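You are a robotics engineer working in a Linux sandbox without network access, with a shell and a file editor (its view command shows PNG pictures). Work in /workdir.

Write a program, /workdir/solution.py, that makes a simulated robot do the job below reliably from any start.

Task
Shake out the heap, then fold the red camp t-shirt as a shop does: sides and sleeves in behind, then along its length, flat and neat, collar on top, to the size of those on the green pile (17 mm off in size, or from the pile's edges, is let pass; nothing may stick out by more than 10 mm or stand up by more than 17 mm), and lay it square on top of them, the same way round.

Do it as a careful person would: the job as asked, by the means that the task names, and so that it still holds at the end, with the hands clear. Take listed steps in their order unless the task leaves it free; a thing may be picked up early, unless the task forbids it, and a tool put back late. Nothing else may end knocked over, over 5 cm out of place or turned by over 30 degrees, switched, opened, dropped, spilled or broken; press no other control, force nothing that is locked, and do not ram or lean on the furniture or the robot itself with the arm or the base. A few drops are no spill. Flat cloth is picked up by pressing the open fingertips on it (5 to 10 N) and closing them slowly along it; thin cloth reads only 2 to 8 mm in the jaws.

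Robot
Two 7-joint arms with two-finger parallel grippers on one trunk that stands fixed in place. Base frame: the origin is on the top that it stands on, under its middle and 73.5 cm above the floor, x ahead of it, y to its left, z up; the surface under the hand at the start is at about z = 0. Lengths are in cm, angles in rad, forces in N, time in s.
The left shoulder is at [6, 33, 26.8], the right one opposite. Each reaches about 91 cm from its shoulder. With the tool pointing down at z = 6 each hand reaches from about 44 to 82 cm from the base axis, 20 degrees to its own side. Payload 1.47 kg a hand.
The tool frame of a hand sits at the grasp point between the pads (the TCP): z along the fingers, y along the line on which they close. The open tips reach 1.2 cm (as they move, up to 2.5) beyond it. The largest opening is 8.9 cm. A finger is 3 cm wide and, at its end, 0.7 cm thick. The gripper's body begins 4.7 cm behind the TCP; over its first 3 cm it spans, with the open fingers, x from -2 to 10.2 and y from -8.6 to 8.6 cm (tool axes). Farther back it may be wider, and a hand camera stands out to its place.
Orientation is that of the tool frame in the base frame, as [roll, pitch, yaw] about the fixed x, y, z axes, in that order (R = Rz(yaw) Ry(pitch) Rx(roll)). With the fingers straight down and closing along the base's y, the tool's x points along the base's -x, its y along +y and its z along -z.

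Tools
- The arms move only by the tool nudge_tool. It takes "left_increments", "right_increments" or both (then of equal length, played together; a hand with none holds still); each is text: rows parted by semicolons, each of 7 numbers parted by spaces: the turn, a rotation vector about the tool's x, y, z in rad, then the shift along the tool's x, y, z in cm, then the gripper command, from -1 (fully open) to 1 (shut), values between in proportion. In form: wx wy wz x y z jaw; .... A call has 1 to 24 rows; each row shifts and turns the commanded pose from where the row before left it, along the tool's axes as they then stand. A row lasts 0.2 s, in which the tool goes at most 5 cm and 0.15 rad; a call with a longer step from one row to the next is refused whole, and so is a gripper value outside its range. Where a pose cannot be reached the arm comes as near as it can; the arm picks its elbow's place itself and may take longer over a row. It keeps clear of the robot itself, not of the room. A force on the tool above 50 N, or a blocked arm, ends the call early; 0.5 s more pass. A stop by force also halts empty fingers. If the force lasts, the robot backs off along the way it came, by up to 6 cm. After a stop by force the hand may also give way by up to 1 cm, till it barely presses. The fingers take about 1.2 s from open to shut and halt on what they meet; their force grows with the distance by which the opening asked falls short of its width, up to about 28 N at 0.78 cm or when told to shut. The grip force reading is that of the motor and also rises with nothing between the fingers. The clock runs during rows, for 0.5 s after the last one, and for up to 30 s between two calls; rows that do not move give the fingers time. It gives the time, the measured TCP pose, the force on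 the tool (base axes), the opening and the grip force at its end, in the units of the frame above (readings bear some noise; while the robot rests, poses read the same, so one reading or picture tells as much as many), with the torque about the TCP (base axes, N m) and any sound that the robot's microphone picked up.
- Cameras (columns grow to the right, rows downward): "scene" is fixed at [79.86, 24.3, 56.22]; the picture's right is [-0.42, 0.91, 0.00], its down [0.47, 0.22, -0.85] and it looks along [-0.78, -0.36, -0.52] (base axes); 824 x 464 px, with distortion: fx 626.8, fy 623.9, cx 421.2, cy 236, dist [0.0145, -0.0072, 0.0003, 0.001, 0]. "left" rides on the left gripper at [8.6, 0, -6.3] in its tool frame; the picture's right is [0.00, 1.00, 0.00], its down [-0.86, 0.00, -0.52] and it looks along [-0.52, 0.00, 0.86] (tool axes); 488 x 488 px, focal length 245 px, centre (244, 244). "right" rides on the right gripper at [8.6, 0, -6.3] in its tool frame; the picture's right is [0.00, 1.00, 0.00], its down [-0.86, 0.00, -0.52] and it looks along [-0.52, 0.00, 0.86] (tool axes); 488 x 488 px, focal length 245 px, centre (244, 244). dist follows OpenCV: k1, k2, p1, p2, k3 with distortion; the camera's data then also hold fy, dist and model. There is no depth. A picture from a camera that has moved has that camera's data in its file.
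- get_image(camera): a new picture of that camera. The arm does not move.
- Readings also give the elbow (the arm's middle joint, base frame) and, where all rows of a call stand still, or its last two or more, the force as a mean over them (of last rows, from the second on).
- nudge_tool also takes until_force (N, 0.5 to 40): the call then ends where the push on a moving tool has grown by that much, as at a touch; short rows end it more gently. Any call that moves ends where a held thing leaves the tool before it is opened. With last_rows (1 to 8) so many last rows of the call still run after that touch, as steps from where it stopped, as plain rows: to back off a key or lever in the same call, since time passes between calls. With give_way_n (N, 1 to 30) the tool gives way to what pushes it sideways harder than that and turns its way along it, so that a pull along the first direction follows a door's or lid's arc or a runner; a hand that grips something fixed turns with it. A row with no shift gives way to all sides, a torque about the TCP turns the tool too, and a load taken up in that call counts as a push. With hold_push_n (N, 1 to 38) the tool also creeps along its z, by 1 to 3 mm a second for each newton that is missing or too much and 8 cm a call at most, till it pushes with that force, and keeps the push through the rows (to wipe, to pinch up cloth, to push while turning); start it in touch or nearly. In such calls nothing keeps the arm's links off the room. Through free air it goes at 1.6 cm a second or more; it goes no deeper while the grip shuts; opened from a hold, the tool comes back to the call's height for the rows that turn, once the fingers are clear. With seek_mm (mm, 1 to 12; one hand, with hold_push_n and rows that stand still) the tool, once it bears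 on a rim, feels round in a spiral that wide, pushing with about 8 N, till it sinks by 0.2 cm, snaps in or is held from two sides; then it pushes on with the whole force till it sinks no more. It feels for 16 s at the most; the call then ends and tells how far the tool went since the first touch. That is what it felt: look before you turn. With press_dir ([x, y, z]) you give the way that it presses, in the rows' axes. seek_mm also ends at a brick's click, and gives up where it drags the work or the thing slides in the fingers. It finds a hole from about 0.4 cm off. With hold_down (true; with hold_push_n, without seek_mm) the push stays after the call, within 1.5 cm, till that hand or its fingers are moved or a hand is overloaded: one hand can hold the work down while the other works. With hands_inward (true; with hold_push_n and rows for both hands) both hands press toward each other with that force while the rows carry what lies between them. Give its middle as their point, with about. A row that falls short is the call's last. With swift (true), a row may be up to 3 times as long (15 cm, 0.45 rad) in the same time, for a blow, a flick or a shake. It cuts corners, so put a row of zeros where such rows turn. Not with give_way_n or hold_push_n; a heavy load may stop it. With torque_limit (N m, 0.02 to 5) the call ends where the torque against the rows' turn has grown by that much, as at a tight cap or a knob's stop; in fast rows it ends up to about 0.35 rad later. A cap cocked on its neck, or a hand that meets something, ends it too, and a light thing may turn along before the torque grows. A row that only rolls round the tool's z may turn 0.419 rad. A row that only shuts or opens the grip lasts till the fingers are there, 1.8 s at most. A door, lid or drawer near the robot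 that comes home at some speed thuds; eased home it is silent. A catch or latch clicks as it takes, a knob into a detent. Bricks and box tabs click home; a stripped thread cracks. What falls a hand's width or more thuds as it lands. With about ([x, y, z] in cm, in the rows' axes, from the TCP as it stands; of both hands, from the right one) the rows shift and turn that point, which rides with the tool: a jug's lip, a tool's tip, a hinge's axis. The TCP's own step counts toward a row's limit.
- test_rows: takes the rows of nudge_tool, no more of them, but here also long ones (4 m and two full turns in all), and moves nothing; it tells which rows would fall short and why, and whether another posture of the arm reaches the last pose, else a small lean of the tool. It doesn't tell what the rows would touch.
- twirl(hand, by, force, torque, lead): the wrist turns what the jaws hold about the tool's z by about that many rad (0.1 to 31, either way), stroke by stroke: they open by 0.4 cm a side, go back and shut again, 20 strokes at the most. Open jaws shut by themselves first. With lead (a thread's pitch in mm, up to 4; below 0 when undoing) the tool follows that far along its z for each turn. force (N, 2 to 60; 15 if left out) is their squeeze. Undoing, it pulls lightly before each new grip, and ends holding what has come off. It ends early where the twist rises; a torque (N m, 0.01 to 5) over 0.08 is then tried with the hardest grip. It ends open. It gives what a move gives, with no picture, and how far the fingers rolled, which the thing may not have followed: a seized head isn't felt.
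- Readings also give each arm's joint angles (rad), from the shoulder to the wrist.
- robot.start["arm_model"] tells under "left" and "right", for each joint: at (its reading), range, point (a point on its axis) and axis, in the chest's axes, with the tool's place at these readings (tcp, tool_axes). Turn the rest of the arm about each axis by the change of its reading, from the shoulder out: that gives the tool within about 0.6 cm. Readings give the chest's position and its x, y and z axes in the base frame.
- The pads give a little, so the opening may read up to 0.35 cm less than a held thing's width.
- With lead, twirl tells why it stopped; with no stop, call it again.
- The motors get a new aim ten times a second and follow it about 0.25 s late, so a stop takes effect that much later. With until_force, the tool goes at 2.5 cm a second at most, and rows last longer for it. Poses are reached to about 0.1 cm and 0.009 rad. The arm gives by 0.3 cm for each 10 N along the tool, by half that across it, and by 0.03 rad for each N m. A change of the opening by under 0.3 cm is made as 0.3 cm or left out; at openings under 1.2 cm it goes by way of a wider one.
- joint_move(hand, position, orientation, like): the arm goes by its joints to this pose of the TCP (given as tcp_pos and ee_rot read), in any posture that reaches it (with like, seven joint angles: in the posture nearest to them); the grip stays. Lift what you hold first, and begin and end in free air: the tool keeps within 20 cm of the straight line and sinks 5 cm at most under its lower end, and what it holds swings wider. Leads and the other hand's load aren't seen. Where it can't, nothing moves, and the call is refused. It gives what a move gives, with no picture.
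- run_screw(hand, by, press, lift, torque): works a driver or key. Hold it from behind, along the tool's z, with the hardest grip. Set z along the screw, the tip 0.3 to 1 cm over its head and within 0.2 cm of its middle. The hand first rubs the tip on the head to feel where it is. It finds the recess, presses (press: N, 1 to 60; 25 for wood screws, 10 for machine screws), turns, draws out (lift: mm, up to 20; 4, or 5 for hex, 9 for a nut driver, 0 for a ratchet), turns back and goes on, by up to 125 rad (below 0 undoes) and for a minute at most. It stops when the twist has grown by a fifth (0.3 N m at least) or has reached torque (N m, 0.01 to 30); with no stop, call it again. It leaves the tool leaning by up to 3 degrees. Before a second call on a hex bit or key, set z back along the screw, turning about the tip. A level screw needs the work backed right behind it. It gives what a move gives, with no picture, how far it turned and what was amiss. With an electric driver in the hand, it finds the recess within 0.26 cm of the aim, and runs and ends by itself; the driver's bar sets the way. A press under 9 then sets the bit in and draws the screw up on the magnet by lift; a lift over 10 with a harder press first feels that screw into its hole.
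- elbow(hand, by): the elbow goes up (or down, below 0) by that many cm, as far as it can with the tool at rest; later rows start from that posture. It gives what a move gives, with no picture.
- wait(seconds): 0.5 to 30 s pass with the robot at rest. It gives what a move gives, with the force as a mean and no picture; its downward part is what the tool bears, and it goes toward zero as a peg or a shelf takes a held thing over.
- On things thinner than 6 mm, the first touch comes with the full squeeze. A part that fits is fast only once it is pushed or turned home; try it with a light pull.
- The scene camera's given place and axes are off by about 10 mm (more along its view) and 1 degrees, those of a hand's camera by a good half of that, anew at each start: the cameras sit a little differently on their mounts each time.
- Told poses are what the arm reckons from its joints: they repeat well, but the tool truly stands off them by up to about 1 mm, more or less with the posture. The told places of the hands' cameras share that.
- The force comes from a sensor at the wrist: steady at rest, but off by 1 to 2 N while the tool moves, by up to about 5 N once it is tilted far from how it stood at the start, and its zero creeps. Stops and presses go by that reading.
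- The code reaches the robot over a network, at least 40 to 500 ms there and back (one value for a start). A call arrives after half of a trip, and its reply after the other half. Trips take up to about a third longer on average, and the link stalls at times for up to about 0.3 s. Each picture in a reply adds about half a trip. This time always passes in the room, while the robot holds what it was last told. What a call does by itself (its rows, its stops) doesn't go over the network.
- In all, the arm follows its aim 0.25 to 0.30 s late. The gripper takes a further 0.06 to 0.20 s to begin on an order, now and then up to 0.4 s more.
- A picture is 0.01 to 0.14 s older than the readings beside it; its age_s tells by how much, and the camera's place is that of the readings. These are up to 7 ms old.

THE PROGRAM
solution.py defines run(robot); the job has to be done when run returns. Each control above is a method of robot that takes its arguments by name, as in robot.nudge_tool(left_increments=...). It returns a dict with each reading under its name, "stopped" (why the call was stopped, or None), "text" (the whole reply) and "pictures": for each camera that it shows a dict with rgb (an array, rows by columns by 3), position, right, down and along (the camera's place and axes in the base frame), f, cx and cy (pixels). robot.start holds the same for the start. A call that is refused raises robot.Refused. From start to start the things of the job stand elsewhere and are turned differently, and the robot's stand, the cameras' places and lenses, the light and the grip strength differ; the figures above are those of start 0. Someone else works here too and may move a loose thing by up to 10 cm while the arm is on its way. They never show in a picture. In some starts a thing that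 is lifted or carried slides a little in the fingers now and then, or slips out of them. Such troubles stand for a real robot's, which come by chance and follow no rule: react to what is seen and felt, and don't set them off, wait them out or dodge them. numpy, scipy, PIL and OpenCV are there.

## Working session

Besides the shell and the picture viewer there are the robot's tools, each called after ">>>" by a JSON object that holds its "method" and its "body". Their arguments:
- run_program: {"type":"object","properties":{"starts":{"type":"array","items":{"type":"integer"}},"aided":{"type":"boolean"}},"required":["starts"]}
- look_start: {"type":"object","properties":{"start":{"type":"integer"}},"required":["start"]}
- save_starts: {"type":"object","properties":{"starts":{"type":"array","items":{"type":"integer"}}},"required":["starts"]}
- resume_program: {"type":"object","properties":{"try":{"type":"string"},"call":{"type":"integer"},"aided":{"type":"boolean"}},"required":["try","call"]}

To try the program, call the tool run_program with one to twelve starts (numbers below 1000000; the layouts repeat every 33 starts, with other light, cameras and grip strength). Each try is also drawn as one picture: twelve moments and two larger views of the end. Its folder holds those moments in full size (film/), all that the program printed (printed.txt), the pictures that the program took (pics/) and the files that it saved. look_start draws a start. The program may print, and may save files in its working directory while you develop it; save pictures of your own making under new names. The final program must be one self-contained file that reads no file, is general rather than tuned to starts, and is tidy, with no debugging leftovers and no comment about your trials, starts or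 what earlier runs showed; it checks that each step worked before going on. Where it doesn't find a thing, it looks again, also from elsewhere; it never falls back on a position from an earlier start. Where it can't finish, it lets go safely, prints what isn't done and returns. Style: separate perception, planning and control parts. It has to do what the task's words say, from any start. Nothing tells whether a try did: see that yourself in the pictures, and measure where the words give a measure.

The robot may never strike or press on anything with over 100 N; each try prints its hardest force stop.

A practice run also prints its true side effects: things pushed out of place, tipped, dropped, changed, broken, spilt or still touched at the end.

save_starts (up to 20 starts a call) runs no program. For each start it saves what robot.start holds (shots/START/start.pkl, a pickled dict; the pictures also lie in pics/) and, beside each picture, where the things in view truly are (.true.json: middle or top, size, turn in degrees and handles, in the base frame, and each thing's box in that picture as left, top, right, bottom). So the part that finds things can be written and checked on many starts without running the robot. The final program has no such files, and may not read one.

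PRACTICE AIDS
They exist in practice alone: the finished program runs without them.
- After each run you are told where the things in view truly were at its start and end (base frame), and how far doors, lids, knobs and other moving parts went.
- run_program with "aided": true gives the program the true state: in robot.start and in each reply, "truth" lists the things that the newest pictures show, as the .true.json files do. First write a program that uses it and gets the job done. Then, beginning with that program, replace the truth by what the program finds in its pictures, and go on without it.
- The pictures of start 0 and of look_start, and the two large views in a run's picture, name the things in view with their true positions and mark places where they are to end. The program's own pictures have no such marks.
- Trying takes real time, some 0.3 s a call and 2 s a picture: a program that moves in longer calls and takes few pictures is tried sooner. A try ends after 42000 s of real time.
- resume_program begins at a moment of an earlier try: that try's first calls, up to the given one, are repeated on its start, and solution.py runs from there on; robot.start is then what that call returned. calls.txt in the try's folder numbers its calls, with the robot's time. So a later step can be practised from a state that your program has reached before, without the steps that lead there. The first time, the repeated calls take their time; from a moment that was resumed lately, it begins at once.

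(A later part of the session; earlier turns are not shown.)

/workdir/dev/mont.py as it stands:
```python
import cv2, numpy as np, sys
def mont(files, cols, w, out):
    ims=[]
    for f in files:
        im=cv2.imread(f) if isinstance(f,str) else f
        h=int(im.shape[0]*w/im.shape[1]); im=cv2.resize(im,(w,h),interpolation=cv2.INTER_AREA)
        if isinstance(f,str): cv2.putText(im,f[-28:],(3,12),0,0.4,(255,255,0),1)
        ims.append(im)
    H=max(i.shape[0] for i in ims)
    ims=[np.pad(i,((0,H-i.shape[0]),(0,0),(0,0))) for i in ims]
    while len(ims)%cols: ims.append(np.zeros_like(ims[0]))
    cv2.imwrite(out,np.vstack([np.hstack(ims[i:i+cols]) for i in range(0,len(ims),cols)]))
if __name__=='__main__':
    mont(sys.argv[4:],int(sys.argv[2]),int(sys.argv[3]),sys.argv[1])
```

```bash
cd /workdir && cat > dev/tab.py <<'E'
import json,glob,pickle,numpy as np
for s in list(range(35))+[37]:
    th={}
    for c in ['scene','left','right']:
        for t in json.load(open(f'shots/{s}/pics/000_{c}.true.json'))['things']:
            th[(t['name'],tuple(t['centre']))]=t
    d=pickle.load(open(f'shots/{s}/start.pkl','rb'))
    print(s,'L',d['left_tcp_pos'],'R',d['right_tcp_pos'],'cam',d['pictures']['scene']['position'], d['pictures']['scene']['rgb'].shape, d['pictures']['left']['f'], d['arm_model']['left']['point'][0])
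    for k,t in th.items():
        if 'red' in k[0]: print('   red',t['centre'],'own',t['own_corners'],'neck',t['neck'],t['top_z'])
        else: print('   ',t['name'],t['centre'],t.get('size'),t.get('yaw'))
E
python3 dev/tab.py; pip list 2>/dev/null; python3 -m pip list 2>/dev/null; ls /usr/local/lib/python3.13/site-packages
```

```text
0 L [41.56, 20.34, 26.08] R [37.45, -11.38, 35.55] cam [79.86 24.3  56.22] (464, 824, 3) 244.8 [6.0, 33.0, 0.0]
   red [34.5, -2.2, 2.9] own [[28.7, -1.1, 0.1], [34.9, 0.4, 0.1], [41.2, 3.5, 0.2], [28.9, -7.2, 0.1]] neck [40.3, -0.9, 1.7] 9.2
    folded green t-shirt [35.6, 44.2, 4.0] [18.9, 22.9, 2.1] 118.0
    folded green t-shirt [36.0, 44.4, 1.9] [18.9, 22.9, 2.1] 115.0
    shirt board [36.0, 44.1, 0.5] [21.0, 26.0, 0.9] 117.0
1 L [35.82, 15.97, 32.48] R [35.73, -15.97, 33.57] cam [120.28  22.69  70.77] (464, 824, 3) 244.8 [6.0, 33.0, 0.0]
   red [49.4, -4.7, 2.9] own [[43.9, -2.6, 0.1], [50.2, -2.2, 0.1], [57.0, -0.2, 0.2], [43.0, -8.7, 0.1]] neck [55.3, -4.4, 1.7] 9.2
    folded green t-shirt [51.8, 41.4, 4.0] [18.9, 22.9, 2.1] 102.0
    folded green t-shirt [51.9, 40.5, 1.9] [18.9, 22.9, 2.1] 99.0
    shirt board [52.2, 41.2, 0.5] [21.0, 26.0, 0.9] 100.0
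2 L [35.43, 29.73, 32.77] R [38.9, -4.3, 30.93] cam [67.3  45.91 61.72] (464, 824, 3) 244.8 [6.0, 33.0, 0.0]
   red [24.4, 7.3, 2.9] own [[18.7, 8.7, 0.1], [25.0, 9.8, 0.1], [31.5, 12.6, 0.2], [18.6, 2.6, 0.1]] neck [30.3, 8.2, 1.7] 9.2
    folded green t-shirt [34.3, 51.2, 4.0] [18.9, 22.9, 2.1] 71.0
    folded green t-shirt [34.4, 50.6, 1.9] [18.9, 22.9, 2.1] 68.0
    shirt board [34.4, 50.8, 0.5] [21.0, 26.0, 0.9] 69.0
3 L [52.45, 8.79, 35.74] R [49.64, -37.12, 27.38] cam [79.08 -8.29 82.12] (464, 824, 3) 244.8 [6.0, 33.0, 0.0]
   red [34.3, -10.0, 2.9] own [[29.0, -7.4, 0.1], [35.4, -7.6, 0.1], [42.3, -6.3, 0.2], [27.5, -13.4, 0.1]] neck [40.2, -10.4, 1.7] 9.2
    folded green t-shirt [40.4, 24.5, 4.0] [18.9, 22.9, 2.1] 116.0
    folded green t-shirt [40.7, 24.6, 1.9] [18.9, 22.9, 2.1] 113.0
    shirt board [40.8, 24.4, 0.5] [21.0, 26.0, 0.9] 115.0
4 L [42.95, 24.05, 30.65] R [37.22, -12.14, 35.96] cam [112.95  36.46  84.91] (464, 824, 3) 244.8 [6.0, 33.0, 0.0]
   red [22.4, -2.4, 2.9] own [[22.7, 3.5, 0.1], [25.0, -2.5, 0.1], [28.9, -8.3, 0.2], [16.6, 2.5, 0.1]] neck [24.4, -7.9, 1.7] 9.2
    folded green t-shirt [53.6, 28.0, 4.0] [18.9, 22.9, 2.1] 67.0
    folded green t-shirt [53.6, 27.6, 1.9] [18.9, 22.9, 2.1] 64.0
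    shirt board [53.8, 27.6, 0.5] [21.0, 26.0, 0.9] 66.0
5 L [32.88, 21.25, 35.82] R [37.02, -12.84, 33.71] cam [94.09 42.32 86.77] (464, 824, 3) 244.8 [6.0, 33.0, 0.0]
   red [35.7, 8.0, 2.9] own [[30.0, 9.5, 0.1], [36.3, 10.5, 0.1], [42.9, 13.1, 0.2], [29.7, 3.4, 0.1]] neck [41.5, 8.7, 1.7] 9.2
    folded green t-shirt [42.4, 38.3, 4.0] [18.9, 22.9, 2.1] 104.0
    folded green t-shirt [42.5, 37.4, 1.9] [18.9, 22.9, 2.1] 102.0
    shirt board [42.7, 38.0, 0.5] [21.0, 26.0, 0.9] 103.0
6 L [41.42, 20.63, 29.18] R [36.04, -15.27, 36.56] cam [ 81.4  -14.62  68.75] (464, 824, 3) 244.8 [6.0, 33.0, 0.0]
   red [53.3, -2.2, 2.9] own [[47.8, -0.4, 0.1], [54.1, 0.2, 0.1], [60.8, 2.4, 0.2], [47.1, -6.5, 0.1]] neck [59.2, -1.8, 1.7] 9.2
    folded green t-shirt [50.2, 41.6, 4.0] [18.9, 22.9, 2.1] 104.0
    folded green t-shirt [50.3, 40.6, 1.9] [18.9, 22.9, 2.1] 101.0
    shirt board [50.5, 41.3, 0.5] [21.0, 26.0, 0.9] 102.0
7 L [44.79, 11.61, 26.48] R [39.12, -24.61, 28.11] cam [ 74.94 -44.94  53.42] (464, 824, 3) 244.8 [6.0, 33.0, 0.0]
   red [36.0, -8.2, 2.9] own [[31.4, -4.5, 0.1], [37.6, -6.2, 0.1], [44.6, -6.5, 0.2], [28.6, -10.0, 0.1]] neck [41.6, -9.9, 1.7] 9.2
    folded green t-shirt [45.2, 35.2, 4.0] [18.9, 22.9, 2.1] 108.0
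    folded green t-shirt [45.4, 34.6, 1.9] [18.9, 22.9, 2.1] 105.0
    shirt board [45.6, 35.0, 0.5] [21.0, 26.0, 0.9] 107.0
8 L [36.49, 14.37, 36.56] R [40.39, -22.6, 31.61] cam [ 86.32 -29.16  55.87] (464, 824, 3) 244.8 [6.0, 33.0, 0.0]
   red [41.7, -7.1, 2.9] own [[36.8, -3.9, 0.1], [43.1, -4.9, 0.1], [50.1, -4.5, 0.2], [34.6, -9.6, 0.1]] neck [47.5, -8.3, 1.7] 9.2
    folded green t-shirt [51.6, 40.8, 4.0] [18.9, 22.9, 2.1] 76.0
9 L [38.59, 6.55, 34.78] R [40.09, -23.02, 30.53] cam [106.23 -50.96  71.25] (464, 824, 3) 244.8 [6.0, 33.0, 0.0]
   red [44.3, -8.7, 2.9] own [[39.0, -6.2, 0.1], [45.4, -6.3, 0.1], [52.3, -5.0, 0.2], [37.6, -12.1, 0.1]] neck [50.2, -9.0, 1.7] 9.2
    folded green t-shirt [44.1, 29.9, 4.0] [18.9, 22.9, 2.1] 106.0
    folded green t-shirt [44.3, 29.1, 1.9] [18.9, 22.9, 2.1] 103.0
    shirt board [44.5, 29.7, 0.5] [21.0, 26.0, 0.9] 105.0
10 L [43.14, 16.8, 28.09] R [32.05, -22.5, 36.89] cam [ 93.08 -21.59  55.09] (464, 824, 3) 244.8 [6.0, 33.0, 0.0]
   red [50.4, -9.4, 2.9] own [[44.9, -7.3, 0.1], [51.3, -6.9, 0.1], [58.0, -5.0, 0.2], [44.0, -13.3, 0.1]] neck [56.3, -9.2, 1.7] 9.2
    folded green t-shirt [50.9, 24.0, 4.0] [18.9, 22.9, 2.1] 67.0
    folded green t-shirt [51.0, 23.1, 1.9] [18.9, 22.9, 2.1] 64.0
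    shirt board [51.0, 23.6, 0.5] [21.0, 26.0, 0.9] 66.0
11 L [43.57, 15.76, 28.77] R [34.8, -17.96, 33.24] cam [104.93  21.49  85.29] (464, 824, 3) 244.8 [6.0, 33.0, 0.0]
   red [43.7, 0.0, 2.9] own [[39.0, 3.4, 0.1], [45.3, 2.1, 0.1], [52.3, 2.1, 0.2], [36.5, -2.2, 0.1]] neck [49.5, -1.4, 1.7] 9.2
    folded green t-shirt [49.7, 37.9, 4.0] [18.9, 22.9, 2.1] 106.0
    folded green t-shirt [49.8, 37.1, 1.9] [18.9, 22.9, 2.1] 104.0
    shirt board [50.0, 37.7, 0.5] [21.0, 26.0, 0.9] 105.0
12 L [46.31, -0.11, 32.8] R [39.69, -42.42, 28.76] cam [ 80.75 -53.2   61.05] (464, 824, 3) 244.8 [6.0, 33.0, 0.0]
   red [30.2, -16.5, 2.9] own [[25.1, -13.6, 0.1], [31.4, -14.2, 0.1], [38.4, -13.4, 0.2], [23.2, -19.4, 0.1]] neck [36.0, -17.3, 1.7] 9.2
    folded green t-shirt [31.6, 12.1, 4.0] [18.9, 22.9, 2.1] 112.0
    folded green t-shirt [31.9, 11.8, 1.9] [18.9, 22.9, 2.1] 110.0
    shirt board [32.0, 11.9, 0.5] [21.0, 26.0, 0.9] 111.0
13 L [36.94, 13.05, 33.88] R [42.94, -17.22, 29.75] cam [ 95.34 -34.38  89.46] (464, 824, 3) 244.8 [6.0, 33.0, 0.0]
   red [38.1, 0.1, 2.9] own [[34.4, 4.5, 0.1], [40.1, 1.8, 0.1], [47.0, 0.2, 0.2], [30.6, -0.3, 0.1]] neck [43.4, -2.6, 1.7] 9.2
    folded green t-shirt [43.6, 35.9, 4.0] [18.9, 22.9, 2.1] 90.0
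    folded green t-shirt [43.8, 35.6, 1.9] [18.9, 22.9, 2.1] 88.0
    shirt board [43.9, 35.6, 0.5] [21.0, 26.0, 0.9] 89.0
14 L [36.86, 13.21, 32.34] R [41.04, -21.41, 31.37] cam [ 90.15 -24.32  55.13] (464, 824, 3) 244.8 [6.0, 33.0, 0.0]
   red [37.1, 2.9, 2.9] own [[31.3, 3.6, 0.1], [37.4, 5.5, 0.1], [43.5, 9.0, 0.1], [31.9, -2.5, 0.1]] neck [42.8, 4.5, 1.7] 9.2
    folded green t-shirt [24.9, 25.0, 4.0] [18.9, 22.9, 2.1] 148.0
    folded green t-shirt [25.6, 24.4, 1.9] [18.9, 22.9, 2.1] 145.0
    shirt board [25.3, 25.1, 0.5] [21.0, 26.0, 0.9] 147.0
15 L [37.58, 10.93, 31.88] R [40.0, -23.24, 30.57] cam [76.04 10.29 69.96] (464, 824, 3) 244.8 [6.0, 33.0, 0.0]
   red [46.1, -11.7, 2.9] own [[40.6, -13.5, 0.1], [45.3, -9.3, 0.1], [49.4, -3.5, 0.2], [43.6, -18.8, 0.1]] neck [50.6, -7.9, 1.7] 9.2
    folded green t-shirt [29.1, 14.4, 4.0] [18.9, 22.9, 2.1] 128.0
    folded green t-shirt [29.0, 14.7, 1.9] [18.9, 22.9, 2.1] 125.0
    shirt board [29.5, 14.3, 0.5] [21.0, 26.0, 0.9] 127.0
16 L [43.88, 14.72, 29.41] R [39.07, -24.87, 31.33] cam [ 10.06 -38.56  76.35] (464, 824, 3) 244.8 [6.0, 33.0, 0.0]
   red [46.2, -7.9, 2.9] own [[41.6, -4.2, 0.1], [47.8, -5.8, 0.1], [54.8, -6.0, 0.2], [38.9, -9.7, 0.1]] neck [51.9, -9.5, 1.7] 9.2
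    folded green t-shirt [50.3, 27.1, 4.0] [18.9, 22.9, 2.1] 103.0
    folded green t-shirt [50.3, 26.2, 1.9] [18.9, 22.9, 2.1] 100.0
    shirt board [50.6, 26.9, 0.5] [21.0, 26.0, 0.9] 101.0
17 L [35.84, 15.69, 31.63] R [41.58, -20.29, 30.98] cam [89.57 14.27 52.97] (464, 824, 3) 244.8 [6.0, 33.0, 0.0]
   red [48.1, 1.9, 2.9] own [[42.6, 4.0, 0.1], [48.9, 4.4, 0.1], [55.7, 6.4, 0.2], [41.7, -2.1, 0.1]] neck [54.0, 2.2, 1.7] 9.2
    folded green t-shirt [49.0, 28.2, 4.0] [18.9, 22.9, 2.1] 92.0
    folded green t-shirt [49.2, 27.9, 1.9] [18.9, 22.9, 2.1] 89.0
    shirt board [49.3, 27.9, 0.5] [21.0, 26.0, 0.9] 90.0
18 L [46.22, -0.63, 29.4] R [40.1, -43.97, 31.65] cam [ 83.4  -24.91  68.51] (464, 824, 3) 244.8 [6.0, 33.0, 0.0]
   red [22.6, -14.3, 2.9] own [[19.0, -9.7, 0.1], [24.6, -12.7, 0.1], [31.4, -14.6, 0.2], [15.0, -14.4, 0.1]] neck [27.7, -17.3, 1.7] 9.2
    folded green t-shirt [29.4, 25.9, 4.0] [18.9, 22.9, 2.1] 105.0
    folded green t-shirt [29.5, 25.0, 1.9] [18.9, 22.9, 2.1] 102.0
    shirt board [29.8, 25.7, 0.5] [21.0, 26.0, 0.9] 104.0
19 L [36.08, 15.28, 32.71] R [36.99, -12.81, 33.4] cam [ 96.48  -4.13 100.93] (464, 824, 3) 244.8 [6.0, 33.0, 0.0]
   red [49.3, -3.2, 2.9] own [[43.5, -2.6, 0.1], [49.6, -0.6, 0.1], [55.7, 3.0, 0.2], [44.2, -8.7, 0.1]] neck [55.0, -1.5, 1.7] 9.2
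    folded green t-shirt [50.3, 32.0, 4.0] [18.9, 22.9, 2.1] 93.0
    folded green t-shirt [50.3, 31.5, 1.9] [18.9, 22.9, 2.1] 91.0
    shirt board [50.6, 31.7, 0.5] [21.0, 26.0, 0.9] 92.0
20 L [37.63, 10.84, 32.3] R [34.57, -18.45, 33.74] cam [68.36  7.63 68.7 ] (464, 824, 3) 244.8 [6.0, 33.0, 0.0]
   red [21.1, -5.6, 2.9] own [[16.8, -1.6, 0.1], [22.8, -3.6, 0.1], [29.9, -4.3, 0.2], [13.7, -6.9, 0.1]] neck [26.7, -7.6, 1.7] 9.2
    folded green t-shirt [29.0, 30.0, 4.0] [18.9, 22.9, 2.1] 95.0
    folded green t-shirt [28.9, 29.4, 1.9] [18.9, 22.9, 2.1] 92.0
    shirt board [29.3, 29.7, 0.5] [21.0, 26.0, 0.9] 94.0
21 L [36.63, 13.97, 34.93] R [42.02, -19.36, 29.26] cam [-17.32 -43.73  63.71] (464, 824, 3) 244.8 [6.0, 33.0, 0.0]
   red [28.4, 1.3, 2.9] own [[22.6, 2.0, 0.1], [28.7, 3.9, 0.1], [34.8, 7.4, 0.2], [23.2, -4.1, 0.1]] neck [34.1, 2.9, 1.7] 9.1
    folded green t-shirt [35.2, 28.8, 4.0] [18.9, 22.9, 2.1] 93.0
    folded green t-shirt [35.3, 28.4, 1.9] [18.9, 22.9, 2.1] 90.0
    shirt board [35.5, 28.5, 0.5] [21.0, 26.0, 0.9] 91.0
22 L [38.01, 9.26, 28.91] R [45.54, -34.85, 27.82] cam [ 75.15 -13.31  76.38] (464, 824, 3) 244.8 [6.0, 33.0, 0.0]
   red [41.0, -10.4, 2.9] own [[36.3, -7.0, 0.1], [42.6, -8.3, 0.1], [49.6, -8.2, 0.2], [33.8, -12.6, 0.1]] neck [46.8, -11.8, 1.7] 9.2
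    folded green t-shirt [49.8, 31.6, 4.0] [18.9, 22.9, 2.1] 69.0
    folded green t-shirt [50.0, 30.9, 1.9] [18.9, 22.9, 2.1] 66.0
    shirt board [50.0, 31.2, 0.5] [21.0, 26.0, 0.9] 67.0
23 L [38.05, 9.29, 31.78] R [37.84, -26.58, 29.98] cam [107.2   22.35  86.25] (464, 824, 3) 244.8 [6.0, 33.0, 0.0]
   red [51.1, -12.2, 2.9] own [[45.6, -10.1, 0.1], [52.0, -9.7, 0.1], [58.7, -7.7, 0.2], [44.7, -16.2, 0.1]] neck [57.0, -12.0, 1.7] 9.2
    folded green t-shirt [50.7, 27.0, 4.0] [18.9, 22.9, 2.1] 86.0
    folded green t-shirt [50.8, 27.1, 1.9] [18.9, 22.9, 2.1] 84.0
    shirt board [50.9, 26.7, 0.5] [21.0, 26.0, 0.9] 85.0
24 L [37.7, 10.57, 35.26] R [40.48, -22.52, 32.32] cam [ 69.69 -29.37  69.24] (464, 824, 3) 244.8 [6.0, 33.0, 0.0]
   red [44.4, -10.1, 2.9] own [[38.5, -9.6, 0.1], [44.5, -7.5, 0.1], [50.5, -3.7, 0.2], [39.4, -15.7, 0.1]] neck [50.0, -8.2, 1.7] 9.2
    folded green t-shirt [44.4, 27.2, 4.0] [18.9, 22.9, 2.1] 70.0
    folded green t-shirt [44.5, 26.6, 1.9] [18.9, 22.9, 2.1] 67.0
    shirt board [44.5, 26.8, 0.5] [21.0, 26.0, 0.9] 69.0
25 L [46.23, -2.02, 30.23] R [45.78, -41.33, 32.04] cam [ 85.41 -27.83  64.87] (464, 824, 3) 244.8 [6.0, 33.0, 0.0]
   red [27.2, -12.3, 2.9] own [[23.3, -8.0, 0.1], [29.1, -10.6, 0.1], [36.0, -12.0, 0.2], [19.7, -12.9, 0.1]] neck [32.5, -14.9, 1.7] 9.2
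    folded green t-shirt [28.3, 20.3, 4.0] [18.9, 22.9, 2.1] 77.0
    folded green t-shirt [28.5, 20.2, 1.9] [18.9, 22.9, 2.1] 74.0
    shirt board [28.5, 20.0, 0.5] [21.0, 26.0, 0.9] 76.0
26 L [44.94, 11.01, 26.07] R [40.88, -21.69, 32.77] cam [ 97.63 -21.49  94.22] (464, 824, 3) 244.8 [6.0, 33.0, 0.0]
   red [32.9, -12.0, 2.9] own [[27.5, -9.7, 0.1], [33.9, -9.5, 0.1], [40.7, -7.8, 0.2], [26.4, -15.8, 0.1]] neck [38.8, -12.0, 1.7] 9.2
    folded green t-shirt [38.8, 32.9, 4.0] [18.9, 22.9, 2.1] 116.0
    folded green t-shirt [39.2, 32.9, 1.9] [18.9, 22.9, 2.1] 113.0
    shirt board [39.2, 32.8, 0.5] [21.0, 26.0, 0.9] 115.0
27 L [44.58, 36.7, 31.8] R [38.06, -8.99, 30.06] cam [78.52 16.69 74.47] (464, 824, 3) 244.8 [6.0, 33.0, 0.0]
   red [31.8, 5.8, 2.9] own [[26.6, 8.5, 0.1], [33.0, 8.1, 0.1], [39.9, 9.3, 0.2], [25.0, 2.6, 0.1]] neck [37.7, 5.3, 1.7] 9.2
    folded green t-shirt [42.0, 40.5, 4.0] [18.9, 22.9, 2.1] 124.0
    folded green t-shirt [42.5, 40.6, 1.9] [18.9, 22.9, 2.1] 121.0
    shirt board [42.4, 40.4, 0.5] [21.0, 26.0, 0.9] 123.0
28 L [42.61, 17.99, 28.87] R [36.13, -15.1, 35.64] cam [71.47 11.   70.63] (464, 824, 3) 244.8 [6.0, 33.0, 0.0]
   red [30.7, -3.2, 2.9] own [[25.2, -1.1, 0.1], [31.6, -0.7, 0.1], [38.3, 1.3, 0.2], [24.3, -7.2, 0.1]] neck [36.6, -2.9, 1.7] 9.2
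    folded green t-shirt [39.5, 40.3, 4.0] [18.9, 22.9, 2.1] 79.0
    folded green t-shirt [39.7, 40.3, 1.9] [18.9, 22.9, 2.1] 76.0
    shirt board [39.7, 39.9, 0.5] [21.0, 26.0, 0.9] 78.0
29 L [38.9, 25.07, 27.72] R [45.21, -9.95, 27.85] cam [70.19 28.52 72.94] (464, 824, 3) 244.8 [6.0, 33.0, 0.0]
   red [50.3, 5.6, 2.9] own [[44.6, 7.2, 0.1], [51.0, 8.1, 0.1], [57.6, 10.5, 0.2], [44.2, 1.1, 0.1]] neck [56.1, 6.2, 1.7] 9.2
    folded green t-shirt [52.7, 46.8, 4.0] [18.9, 22.9, 2.1] 78.0
    folded green t-shirt [52.9, 46.8, 1.9] [18.9, 22.9, 2.1] 75.0
    shirt board [52.9, 46.5, 0.5] [21.0, 26.0, 0.9] 77.0
30 L [43.42, 16.0, 28.63] R [36.68, -13.79, 31.44] cam [-23.97 -39.48  54.86] (464, 824, 3) 244.8 [6.0, 33.0, 0.0]
   red [28.7, -1.7, 2.9] own [[24.5, 2.5, 0.1], [30.5, 0.2, 0.1], [37.4, -0.7, 0.2], [21.2, -2.7, 0.1]] neck [34.1, -3.9, 1.7] 9.2
    folded green t-shirt [32.7, 28.4, 4.0] [18.9, 22.9, 2.1] 72.0
    folded green t-shirt [32.9, 27.9, 1.9] [18.9, 22.9, 2.1] 69.0
    shirt board [32.9, 28.1, 0.5] [21.0, 26.0, 0.9] 71.0
31 L [31.72, -4.14, 36.86] R [39.44, -39.83, 30.31] cam [ 74.48 -51.12  64.04] (464, 824, 3) 244.8 [6.0, 33.0, 0.0]
   red [18.6, -10.9, 2.9] own [[17.2, -5.2, 0.1], [21.2, -10.2, 0.1], [26.6, -14.6, 0.2], [11.7, -7.9, 0.1]] neck [22.2, -15.6, 1.7] 9.2
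    folded green t-shirt [57.3, 9.7, 4.0] [18.9, 22.9, 2.1] 67.0
32 L [46.19, -2.73, 29.28] R [45.61, -44.1, 28.5] cam [ 69.06 -46.32  75.62] (464, 824, 3) 244.8 [6.0, 33.0, 0.0]
   red [35.4, -16.7, 2.9] own [[31.7, -12.3, 0.1], [37.4, -15.0, 0.1], [44.3, -16.6, 0.2], [27.9, -17.1, 0.1]] neck [40.7, -19.5, 1.7] 9.2
    folded green t-shirt [38.9, 21.5, 4.0] [18.9, 22.9, 2.1] 88.0
    folded green t-shirt [39.0, 21.4, 1.9] [18.9, 22.9, 2.1] 85.0
    shirt board [39.1, 21.2, 0.5] [21.0, 26.0, 0.9] 86.0
33 L [42.93, 31.82, 27.41] R [37.64, -10.76, 30.87] cam [82.16 24.23 62.13] (464, 824, 3) 244.8 [6.0, 33.0, 0.0]
   red [34.5, -2.2, 2.9] own [[28.7, -1.1, 0.1], [34.9, 0.4, 0.1], [41.2, 3.5, 0.2], [28.9, -7.2, 0.1]] neck [40.3, -0.9, 1.7] 9.2
    folded green t-shirt [35.6, 44.2, 4.0] [18.9, 22.9, 2.1] 118.0
    folded green t-shirt [36.0, 44.4, 1.9] [18.9, 22.9, 2.1] 115.0
    shirt board [36.0, 44.1, 0.5] [21.0, 26.0, 0.9] 117.0
34 L [42.48, 18.36, 28.91] R [35.14, -17.31, 32.54] cam [86.43 17.95 59.16] (464, 824, 3) 244.8 [6.0, 33.0, 0.0]
   red [49.4, -4.7, 2.9] own [[43.9, -2.6, 0.1], [50.2, -2.2, 0.1], [57.0, -0.2, 0.2], [43.0, -8.7, 0.1]] neck [55.3, -4.4, 1.7] 9.2
    folded green t-shirt [51.8, 41.4, 4.0] [18.9, 22.9, 2.1] 102.0
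    folded green t-shirt [51.9, 40.5, 1.9] [18.9, 22.9, 2.1] 99.0
    shirt board [52.2, 41.2, 0.5] [21.0, 26.0, 0.9] 100.0
37 L [42.27, 19.0, 29.65] R [38.2, -8.48, 29.99] cam [-4.89 39.97 75.8 ] (464, 824, 3) 244.8 [6.0, 33.0, 0.0]
   red [22.4, -2.3, 2.9] own [[22.7, 3.5, 0.1], [25.0, -2.4, 0.1], [28.9, -8.3, 0.2], [16.6, 2.5, 0.1]] neck [24.4, -7.9, 1.7] 9.2
    folded green t-shirt [53.6, 28.0, 4.0] [18.9, 22.9, 2.1] 67.0
    folded green t-shirt [53.6, 27.6, 1.9] [18.9, 22.9, 2.1] 64.0
```

View /workdir/dev/m.png

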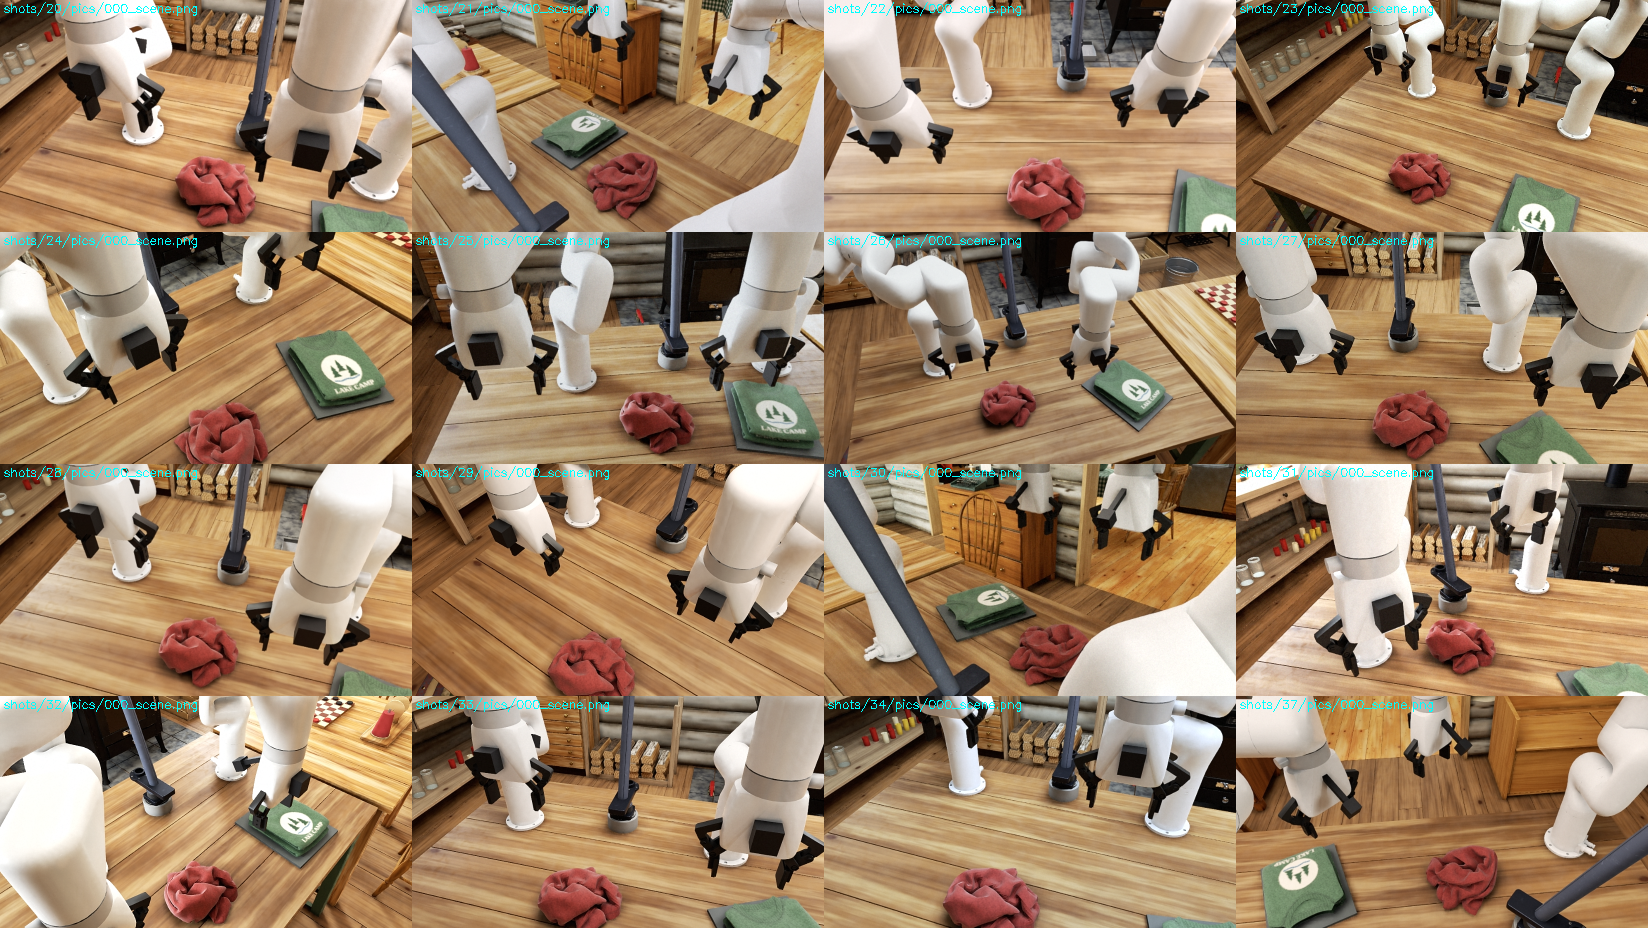

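View /workdir/dev/m2.png

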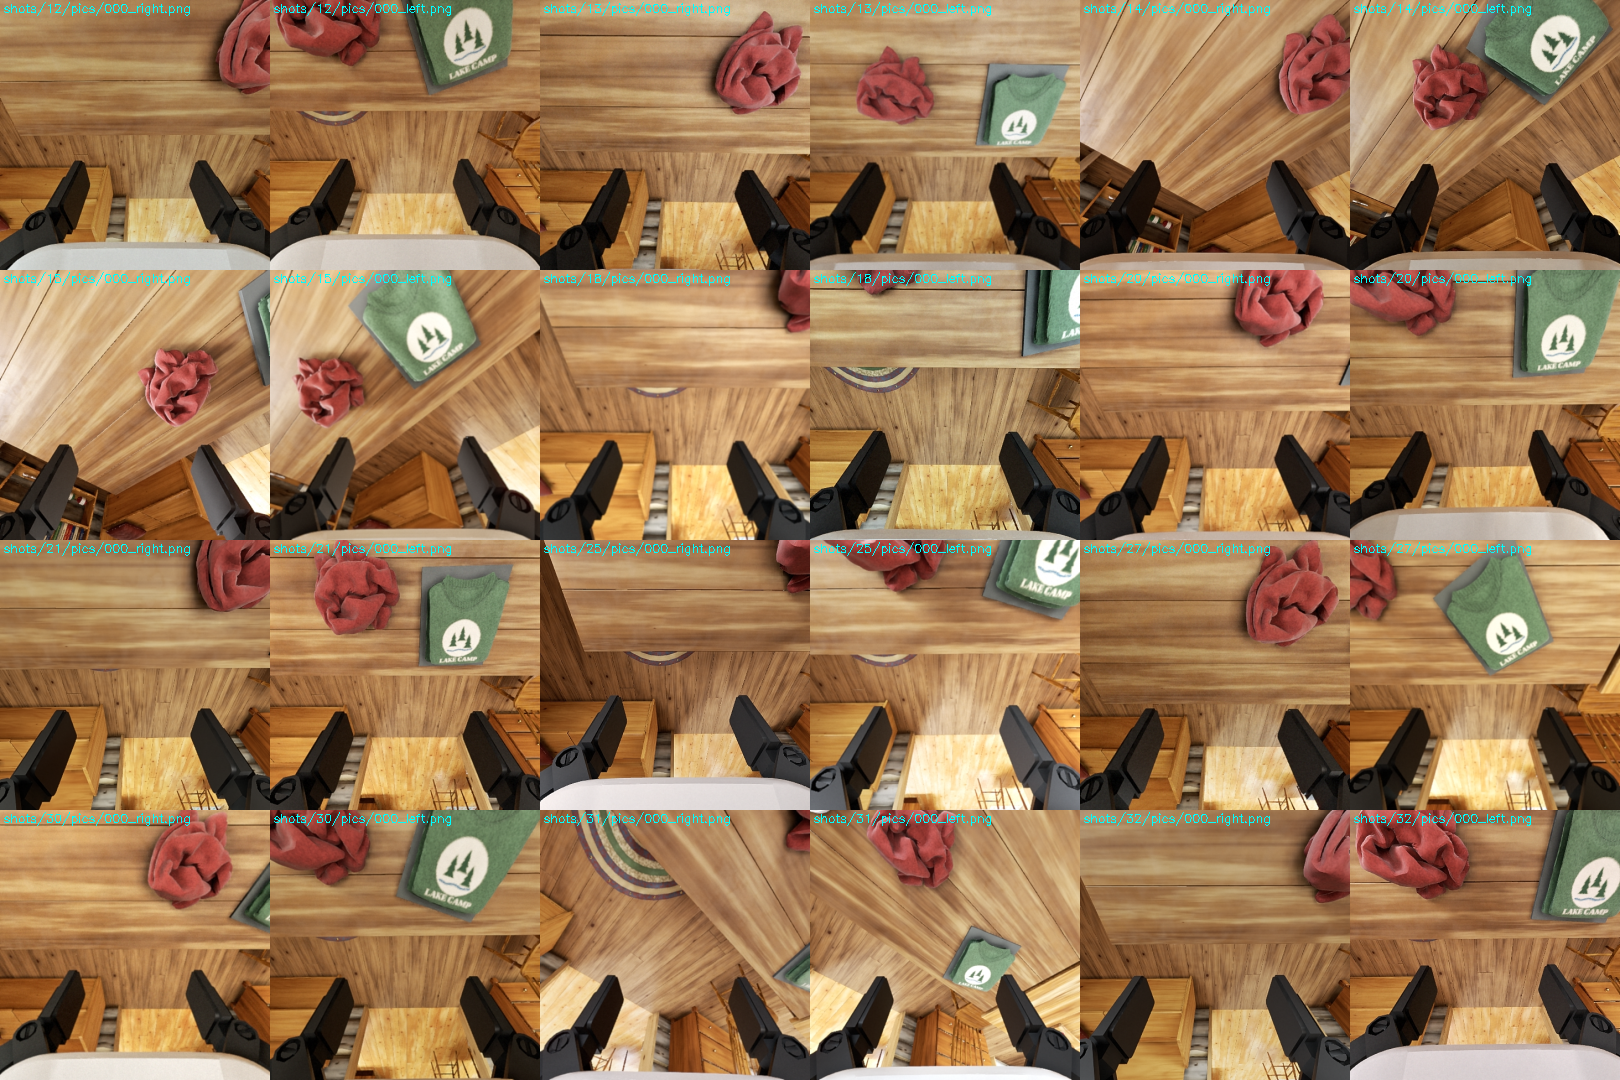

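```bash
cd /workdir && cat > dev/base.py <<'E'
import math, time, pickle
import numpy as np, cv2
from scipy.spatial.transform import Rotation as Rot

HANDS=("left","right")
DOWN=np.diag([-1.,1.,-1.])
def Rz(a): return Rot.from_rotvec([0,0,a]).as_matrix()
def Ry(a): return Rot.from_rotvec([0,a,0]).as_matrix()
def Rx(a): return Rot.from_rotvec([a,0,0]).as_matrix()
def ori(yaw=0.,pitch=0.,roll=0.):
    "degrees; pitch>0 points the fingers back to the robot"
    return Rz(math.radians(yaw))@Ry(math.radians(pitch))@Rx(math.radians(roll))@DOWN
def jaw_of(gap): return float(np.clip(1-2*gap/8.9,-1,1))

class Rig:
    def __init__(s,robot):
        s.r=robot; s.last=robot.start; s.n=0; s.log=[]
        s.jaw={h:(1.0 if robot.start[h+"_finger_gap"]<1.5 else jaw_of(robot.start[h+"_finger_gap"])) for h in HANDS}
        s.t0=time.time()
    def pose(s,h):
        return np.array(s.last[h+"_tcp_pos"],float),Rot.from_euler("xyz",s.last[h+"_ee_rot"]).as_matrix()
    def note(s,rep,tag=""):
        s.last=rep; s.n+=1
        print(f"[{s.n}] {tag} t={rep.get('t')} real={time.time()-s.t0:.0f} stop={rep.get('stopped')} pics={list(rep.get('pictures',{}))}",
              *[f"| {h[0]} {rep[h+'_tcp_pos']} F{rep[h+'_wrist_force']} g{rep[h+'_finger_gap']}" for h in HANDS])
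        return rep
    def path(s,paths,step=4.5,turn=0.14,tag="",**kw):
        "paths: hand -> list of (pos,R,jaw[,rows]); legs are played together"
        cur={h:(*s.pose(h),s.jaw[h]) for h in paths}
        rows={h:[] for h in paths}
        for k in range(len(next(iter(paths.values())))):
            n=1; leg={}
            for h in paths:
                w=paths[h][k]; p0,R0,j0=cur[h]
                p=p0 if w[0] is None else np.array(w[0],float); R=R0 if w[1] is None else w[1]; j=j0 if len(w)<3 or w[2] is None else w[2]
                rv=Rot.from_matrix(R0.T@R).as_rotvec()
                n=max(n,math.ceil(np.linalg.norm(p-p0)/step-1e-6),math.ceil(np.linalg.norm(rv)/turn-1e-6),w[3] if len(w)>3 else 1)
                leg[h]=(p,R,j,rv)
            for h in paths:
                p0,R0,j0=cur[h]; p,R,j,rv=leg[h]
                for i in range(n):
                    Ri=R0@Rot.from_rotvec(rv*i/n).as_matrix()
                    rows[h].append([*(rv/n),*(Ri.T@(p-p0)/n),j0+(j-j0)*(i+1)/n])
                cur[h]=(p,R,j)
        N=len(next(iter(rows.values())))
        for a in range(0,N,24):
            args={h+"_increments":";".join(" ".join(f"{v:.5f}" for v in r) for r in rows[h][a:a+24]) for h in paths}
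            rep=s.note(s.r.nudge_tool(**args,**kw),tag)
            for h in paths: s.jaw[h]=rows[h][a:a+24][-1][6]
            if rep["stopped"]: break
        return rep
    def go(s,left=None,right=None,**kw):
        return s.path({h:[w] for h,w in (("left",left),("right",right)) if w is not None},**kw)
    def look(s,cam,tag=None):
        rep=s.r.get_image(camera=cam)
        s.n+=1
        print(f"[{s.n}] look {cam} {tag} real={time.time()-s.t0:.0f}")
        for t in rep.get("truth",[]) or []:
            if "red" in t["name"]: print("   truth",{k:v for k,v in t.items() if k not in("name","box")})
        return rep["pictures"][cam]
E
cat > dev/e1.py <<'E'
def run(robot):
    g=Rig(robot)
    print([k for k in dir(robot) if not k.startswith('_')])
    red=[t for t in robot.start["truth"] if "red" in t["name"]][0]
    c=np.array(red["centre"])
    rep=g.go(left=([35,20,50],ori(0,20)),right=([35,-20,50],ori(0,20)))
    print(rep["text"]); print(rep.keys())
    g.look("left"); g.look("right")
    g.go(right=([c[0],c[1],16],ori(0,0)))
    g.look("right")
    g.go(right=([c[0],c[1],5],None,jaw_of(5)),step=3)
    rep=g.go(right=(None,None,1.0,6))
    print(rep["text"])
    g.go(right=([40,-5,62],ori(0,0)),left=([35,35,35],ori(-90,-45)))
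    g.look("left"); g.look("scene")
E
cat > mk.sh <<'E'
#!/bin/bash
cat "$@" > /workdir/solution.py && python3 -m py_compile /workdir/solution.py && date
E
chmod +x mk.sh; ./mk.sh dev/base.py dev/e1.py
```

```text
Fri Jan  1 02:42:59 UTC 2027
```

>>> {"method": "run_program", "body": {"starts": [1], "aided": true}}

```text
start 1: the program ran to its end; ended at 16 s after 10 calls; force stops 0; side effects: camp tee is still touched; picture: runs/004_start1/film.png
truly, at the start (base frame, cm): red camp t-shirt middle [49.4, -4.7, 2.9], its own corners (two of the hem, then the upper outer ends) [[43.9, -2.6, 0.1], [50.2, -2.2, 0.1], [57.0, -0.2, 0.2], [43.0, -8.7, 0.1]], the middle of its top edge [55.3, -4.4, 1.7], 20% lying open; folded green t-shirt middle [51.8, 41.4, 4.0], turned 102.0 degrees; folded green t-shirt middle [51.9, 40.5, 1.9], turned 99.0 degrees; shirt board middle [52.2, 41.2, 0.5], turned 100.0 degrees
truly, at the end (base frame, cm): red camp t-shirt middle [41.4, -5.3, 45.1], its own corners (two of the hem, then the upper outer ends) [[36.4, -4.0, 33.7], [43.1, -2.9, 35.9], [47.7, -2.1, 43.3], [42.5, -8.6, 28.0]], the middle of its top edge [46.9, -4.9, 49.7], 13% lying open; folded green t-shirt middle [51.8, 41.4, 4.0], turned 102.0 degrees; folded green t-shirt middle [51.9, 40.5, 1.9], turned 99.0 degrees; shirt board middle [52.2, 41.2, 0.5], turned 100.0 degrees
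8.8, -0.3, 0.8]], 'top_z': 9.2, 'own_corners': [[43.9, -2.6, 0.1], [50.2, -2.2, 0.1], [57.0, -0.2, 0.2], [43.0, -8.7, 0.1]], 'lies_open': 0.2, 'neck': [55.3, -4.4, 1.7]}
[4]  t=4.3 real=4 stop=None pics=[] | l [34.94, 19.95, 50.05] F[-0.1, 0.1, -0.2] g8.88 | r [49.28, -4.82, 15.96] F[0.2, -0.2, -0.2] g8.88
[5] look right None real=4
   truth {'centre': [49.4, -4.7, 2.9], 'corners': [[45.5, 5.2, 1.3], [40.0, -10.9, 0.2], [55.4, -12.1, 5.6], [58.8, -0.3, 0.8]], 'top_z': 9.2, 'own_corners': [[43.9, -2.6, 0.1], [50.2, -2.2, 0.1], [57.0, -0.2, 0.2], [43.0, -8.7, 0.1]], 'lies_open': 0.2, 'neck': [55.3, -4.4, 1.7]}
[6]  t=6.6 real=18 stop=None pics=[] | l [34.95, 19.95, 50.04] F[0.1, -0.1, -0.2] g8.88 | r [49.37, -4.65, 4.96] F[0.3, 0.3, 0.5] g5.0
[7]  t=10.0 real=56 stop=None pics=[] | l [34.95, 19.95, 50.05] F[0.1, 0.3, -0.2] g8.88 | r [49.41, -4.66, 4.97] F[0.1, -0.2, 1.1] g0.6
t: 10.0
left_tcp_pos: [34.95, 19.95, 50.05]
left_ee_rot: [3.14, -0.349, 3.138]
left_wrist_force: [0.1, 0.3, -0.2]
left_mean force: [-0.1, 0.11, -0.08]
left_moment: [-0.04, 0.01, 0.02]
left_finger_gap: 8.88
left_gripper_force: 0.0
left_joint angles: [0.904, -0.089, -0.529, 1.29, 0.105, 2.25, -2.709]
left_elbow: [9.31, 33.12, 56.41]
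right_tcp_pos: [49.41, -4.66, 4.97]
right_ee_rot: [-3.14, -0.004, -3.138]
right_wrist_force: [0.1, -0.2, 1.1]
right_mean force: [0.31, -0.15, 0.84]
right_moment: [-0.01, -0.01, 0.02]
right_finger_gap: 0.6
right_gripper_force: 18.1
right_joint angles: [1.018, 0.468, -0.461, 2.032, 0.309, 0.714, -2.78]
right_elbow: [17.1, -19.4, 50.91]
right joints allow a turn about the tool's z of: [6.283, -1.222]
chest position: [0.0, -0.01, 26.8]
chest axes: [[1.0, 0.0, 0.0], [0.0, 1.0, 0.0], [0.0, 0.0, 1.0]]
[8]  t=15.6 real=118 stop=None pics=[] | l [34.95, 33.96, 36.02] F[0.0, 0.0, 0.1] g8.88 | r [40.99, -4.98, 55.28] F[0.1, -0.1, -1.0] g0.6
[9] look left None real=120
   truth {'centre': [41.5, -5.2, 45.1], 'corners': [[37.6, 4.2, 41.8], [28.7, -8.1, 42.6], [44.1, -11.0, 49.0], [50.3, -4.5, 47.3]], 'top_z': 56.6, 'own_corners': [[36.5, -3.9, 33.8], [43.1, -3.0, 35.9], [47.8, -2.0, 43.4], [42.5, -8.3, 28.1]], 'lies_open': 0.14, 'neck': [46.9, -4.9, 49.8]}
[10] look scene None real=122
   truth {'centre': [41.5, -5.3, 45.1], 'corners': [[37.6, 4.2, 41.8], [28.7, -8.3, 42.6], [44.0, -11.0, 49.0], [50.2, -4.6, 47.3]], 'top_z': 56.6, 'own_corners': [[36.5, -3.9, 33.7], [43.1, -2.9, 35.9], [47.8, -2.0, 43.3], [42.4, -8.4, 28.1]], 'lies_open': 0.14, 'neck': [46.9, -4.9, 49.8]}
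```

View /workdir/runs/004_start1/film.png

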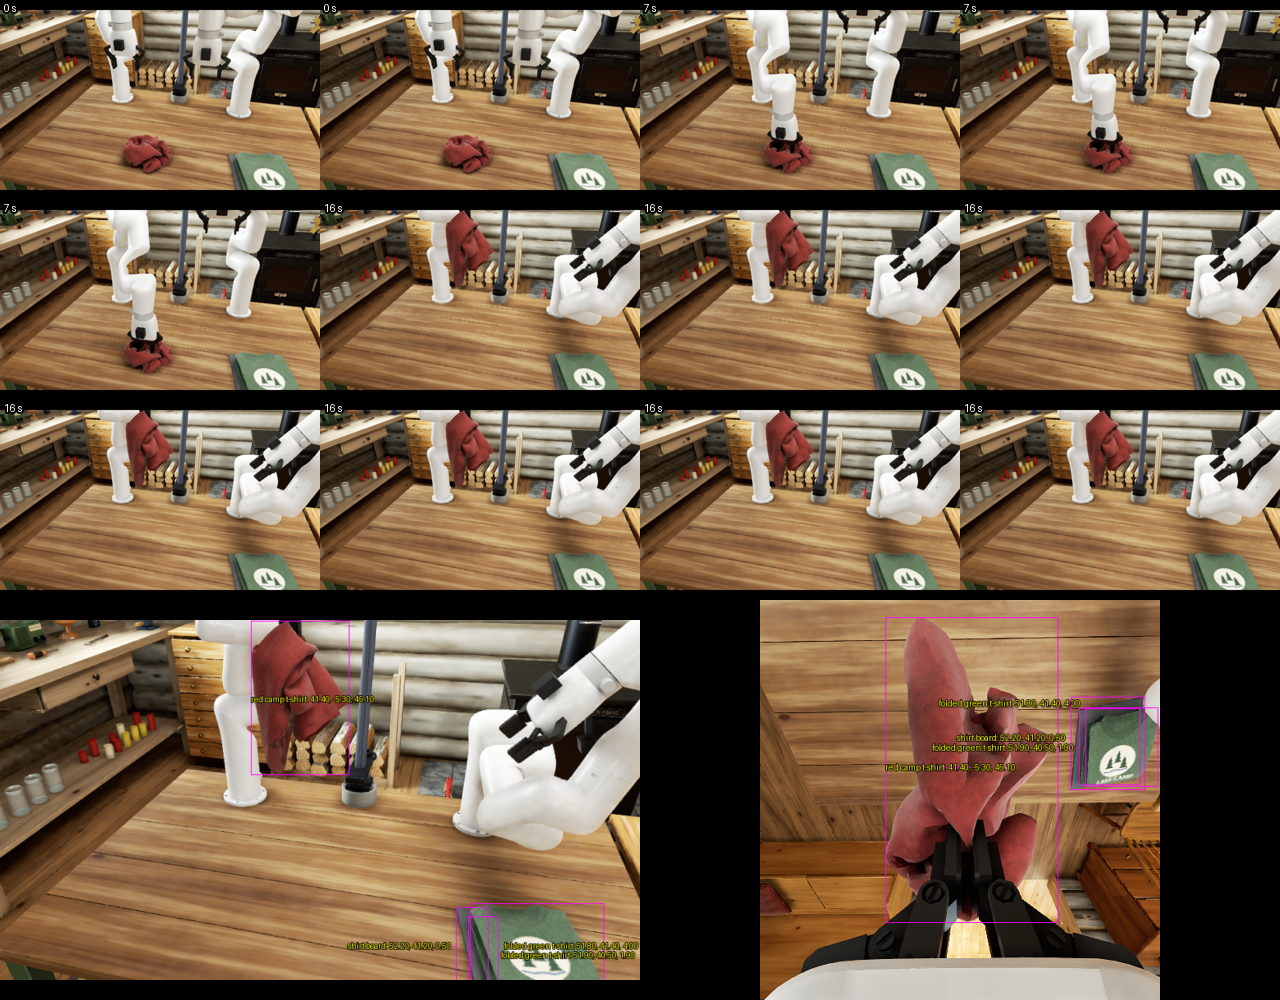

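```bash
cd /workdir; ls -R runs/004_start1; head -c 2500 runs/004_start1/printed.txt; cat runs/004_start1/calls.txt; python3 dev/mont.py dev/m.png 3 488 runs/004_start1/pics/00[1-9]*.png runs/004_start1/pics/01*.png
```

```text
runs/004_start1:
calls.txt
film
film.png
pics
printed.txt
solution.py

runs/004_start1/film:
00_0s.png
01_0s.png
02_7s.png
03_7s.png
04_7s.png
05_16s.png
06_16s.png
07_16s.png
08_16s.png
09_16s.png
10_16s.png
11_16s.png

runs/004_start1/pics:
000_left.json
000_left.png
000_right.json
000_right.png
000_scene.json
000_scene.png
002_left.json
002_left.png
003_right.json
003_right.png
005_right.json
005_right.png
011_left.json
011_left.png
012_scene.json
012_scene.png
['Refused', 'start']
[1]  t=1.6 real=1 stop=None pics=[] | l [34.96, 19.97, 50.06] F[-0.2, 0.3, 0.0] g8.88 | r [34.99, -19.97, 50.01] F[-0.5, 0.0, -0.4] g8.88
t: 1.6
left_tcp_pos: [34.96, 19.97, 50.06]
left_ee_rot: [-3.141, -0.347, 3.138]
left_wrist_force: [-0.2, 0.3, 0.0]
left_moment: [-0.05, -0.03, 0.01]
left_finger_gap: 8.88
left_gripper_force: 0.1
left_joint angles: [0.904, -0.091, -0.529, 1.292, 0.105, 2.25, -2.709]
left_elbow: [9.21, 33.2, 56.4]
right_tcp_pos: [34.99, -19.97, 50.01]
right_ee_rot: [3.14, -0.346, 3.14]
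right_wrist_force: [-0.5, 0.0, -0.4]
right_moment: [0.0, -0.04, -0.02]
right_finger_gap: 8.88
right_gripper_force: 0.1
right_joint angles: [1.011, -0.099, -0.621, 1.297, 0.098, 2.243, -2.691]
right_elbow: [9.3, -33.49, 56.4]
left joints allow a turn about the tool's z of: [0.349, -5.76]
right joints allow a turn about the tool's z of: [5.76, -0.349]
chest position: [0.0, -0.01, 26.8]
chest axes: [[1.0, 0.0, 0.0], [0.0, 1.0, 0.0], [0.0, 0.0, 1.0]]
dict_keys(['stopped', 'text', 't', 'left_tcp_pos', 'left_ee_rot', 'left_wrist_force', 'left_moment', 'left_finger_gap', 'left_gripper_force', 'left_joint angles', 'left_elbow', 'right_tcp_pos', 'right_ee_rot', 'right_wrist_force', 'right_moment', 'right_finger_gap', 'right_gripper_force', 'right_joint angles', 'right_elbow', "left joints allow a turn about the tool's z of", "right joints allow a turn about the tool's z of", 'chest position', 'chest axes', 'truth', 'pictures'])
[2] look left None real=2
   truth {'centre': [49.4, -4.7, 2.9], 'corners': [[45.5, 5.2, 1.3], [40.0, -10.9, 0.2], [55.4, -12.1, 5.6], [58.8, -0.3, 0.8]], 'top_z': 9.2, 'own_corners': [[43.9, -2.6, 0.1], [50.2, -2.2, 0.1], [57.0, -0.2, 0.2], [43.0, -8.7, 0.1]], 'lies_open': 0.2, 'neck': [55.3, -4.4, 1.7]}
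[3] look right None real=2
   truth {'centre': [49.4, -4.7, 2.9], 'corners': [[45.5, 5.2, 1.3], [40.0, -10.9, 0.2], [55.4, -12.1, 5.6], [58.8, -0.3, 0.8]], 'top_z': 9.2, 'own_corners': [[43.9, -2.6, 0.1], [50.2, -2.2, 0.1], [57.0, -0.2, 0.2], [43.0, -8.7, 0.1]], 'lies_open': 0.2, 'neck': [55.3, -4.4, 1.7]}
[4]  t=4.3 real=4 stop=None pics=[] | l [34.94, 19.95, 50.05] F[-0.1, 0.1, -0.2] g8.88 | r [49.28, -4.82, 15.96] F[0.2, -0.2, -0.2] g8.88
[5] look right None real=4
   truth {'centre': [49.4, -4.7, 2.9], 'corners': [[45.5, 5.2, 1.3], [40.0, -10.9, 0.2], [55.4, -12.1, 5.6], [58.8, -0.3, 0.8]], 'top_z': 9.2, 'own_corners': [[43.9, -2.6, 0.1], [50.2, -2.2, 0.1], [57.0, -0.2, 0.2], [43.0, -8.7, 0.1]], 'lies_open': 0.2, 'nec1 1.6 s nudge_tool
2 1.7 s get_image
3 1.8 s get_image
4 4.3 s nudge_tool
5 4.4 s get_image
6 6.6 s nudge_tool
7 10.0 s nudge_tool
8 15.6 s nudge_tool
9 15.7 s get_image
10 15.8 s get_image
```

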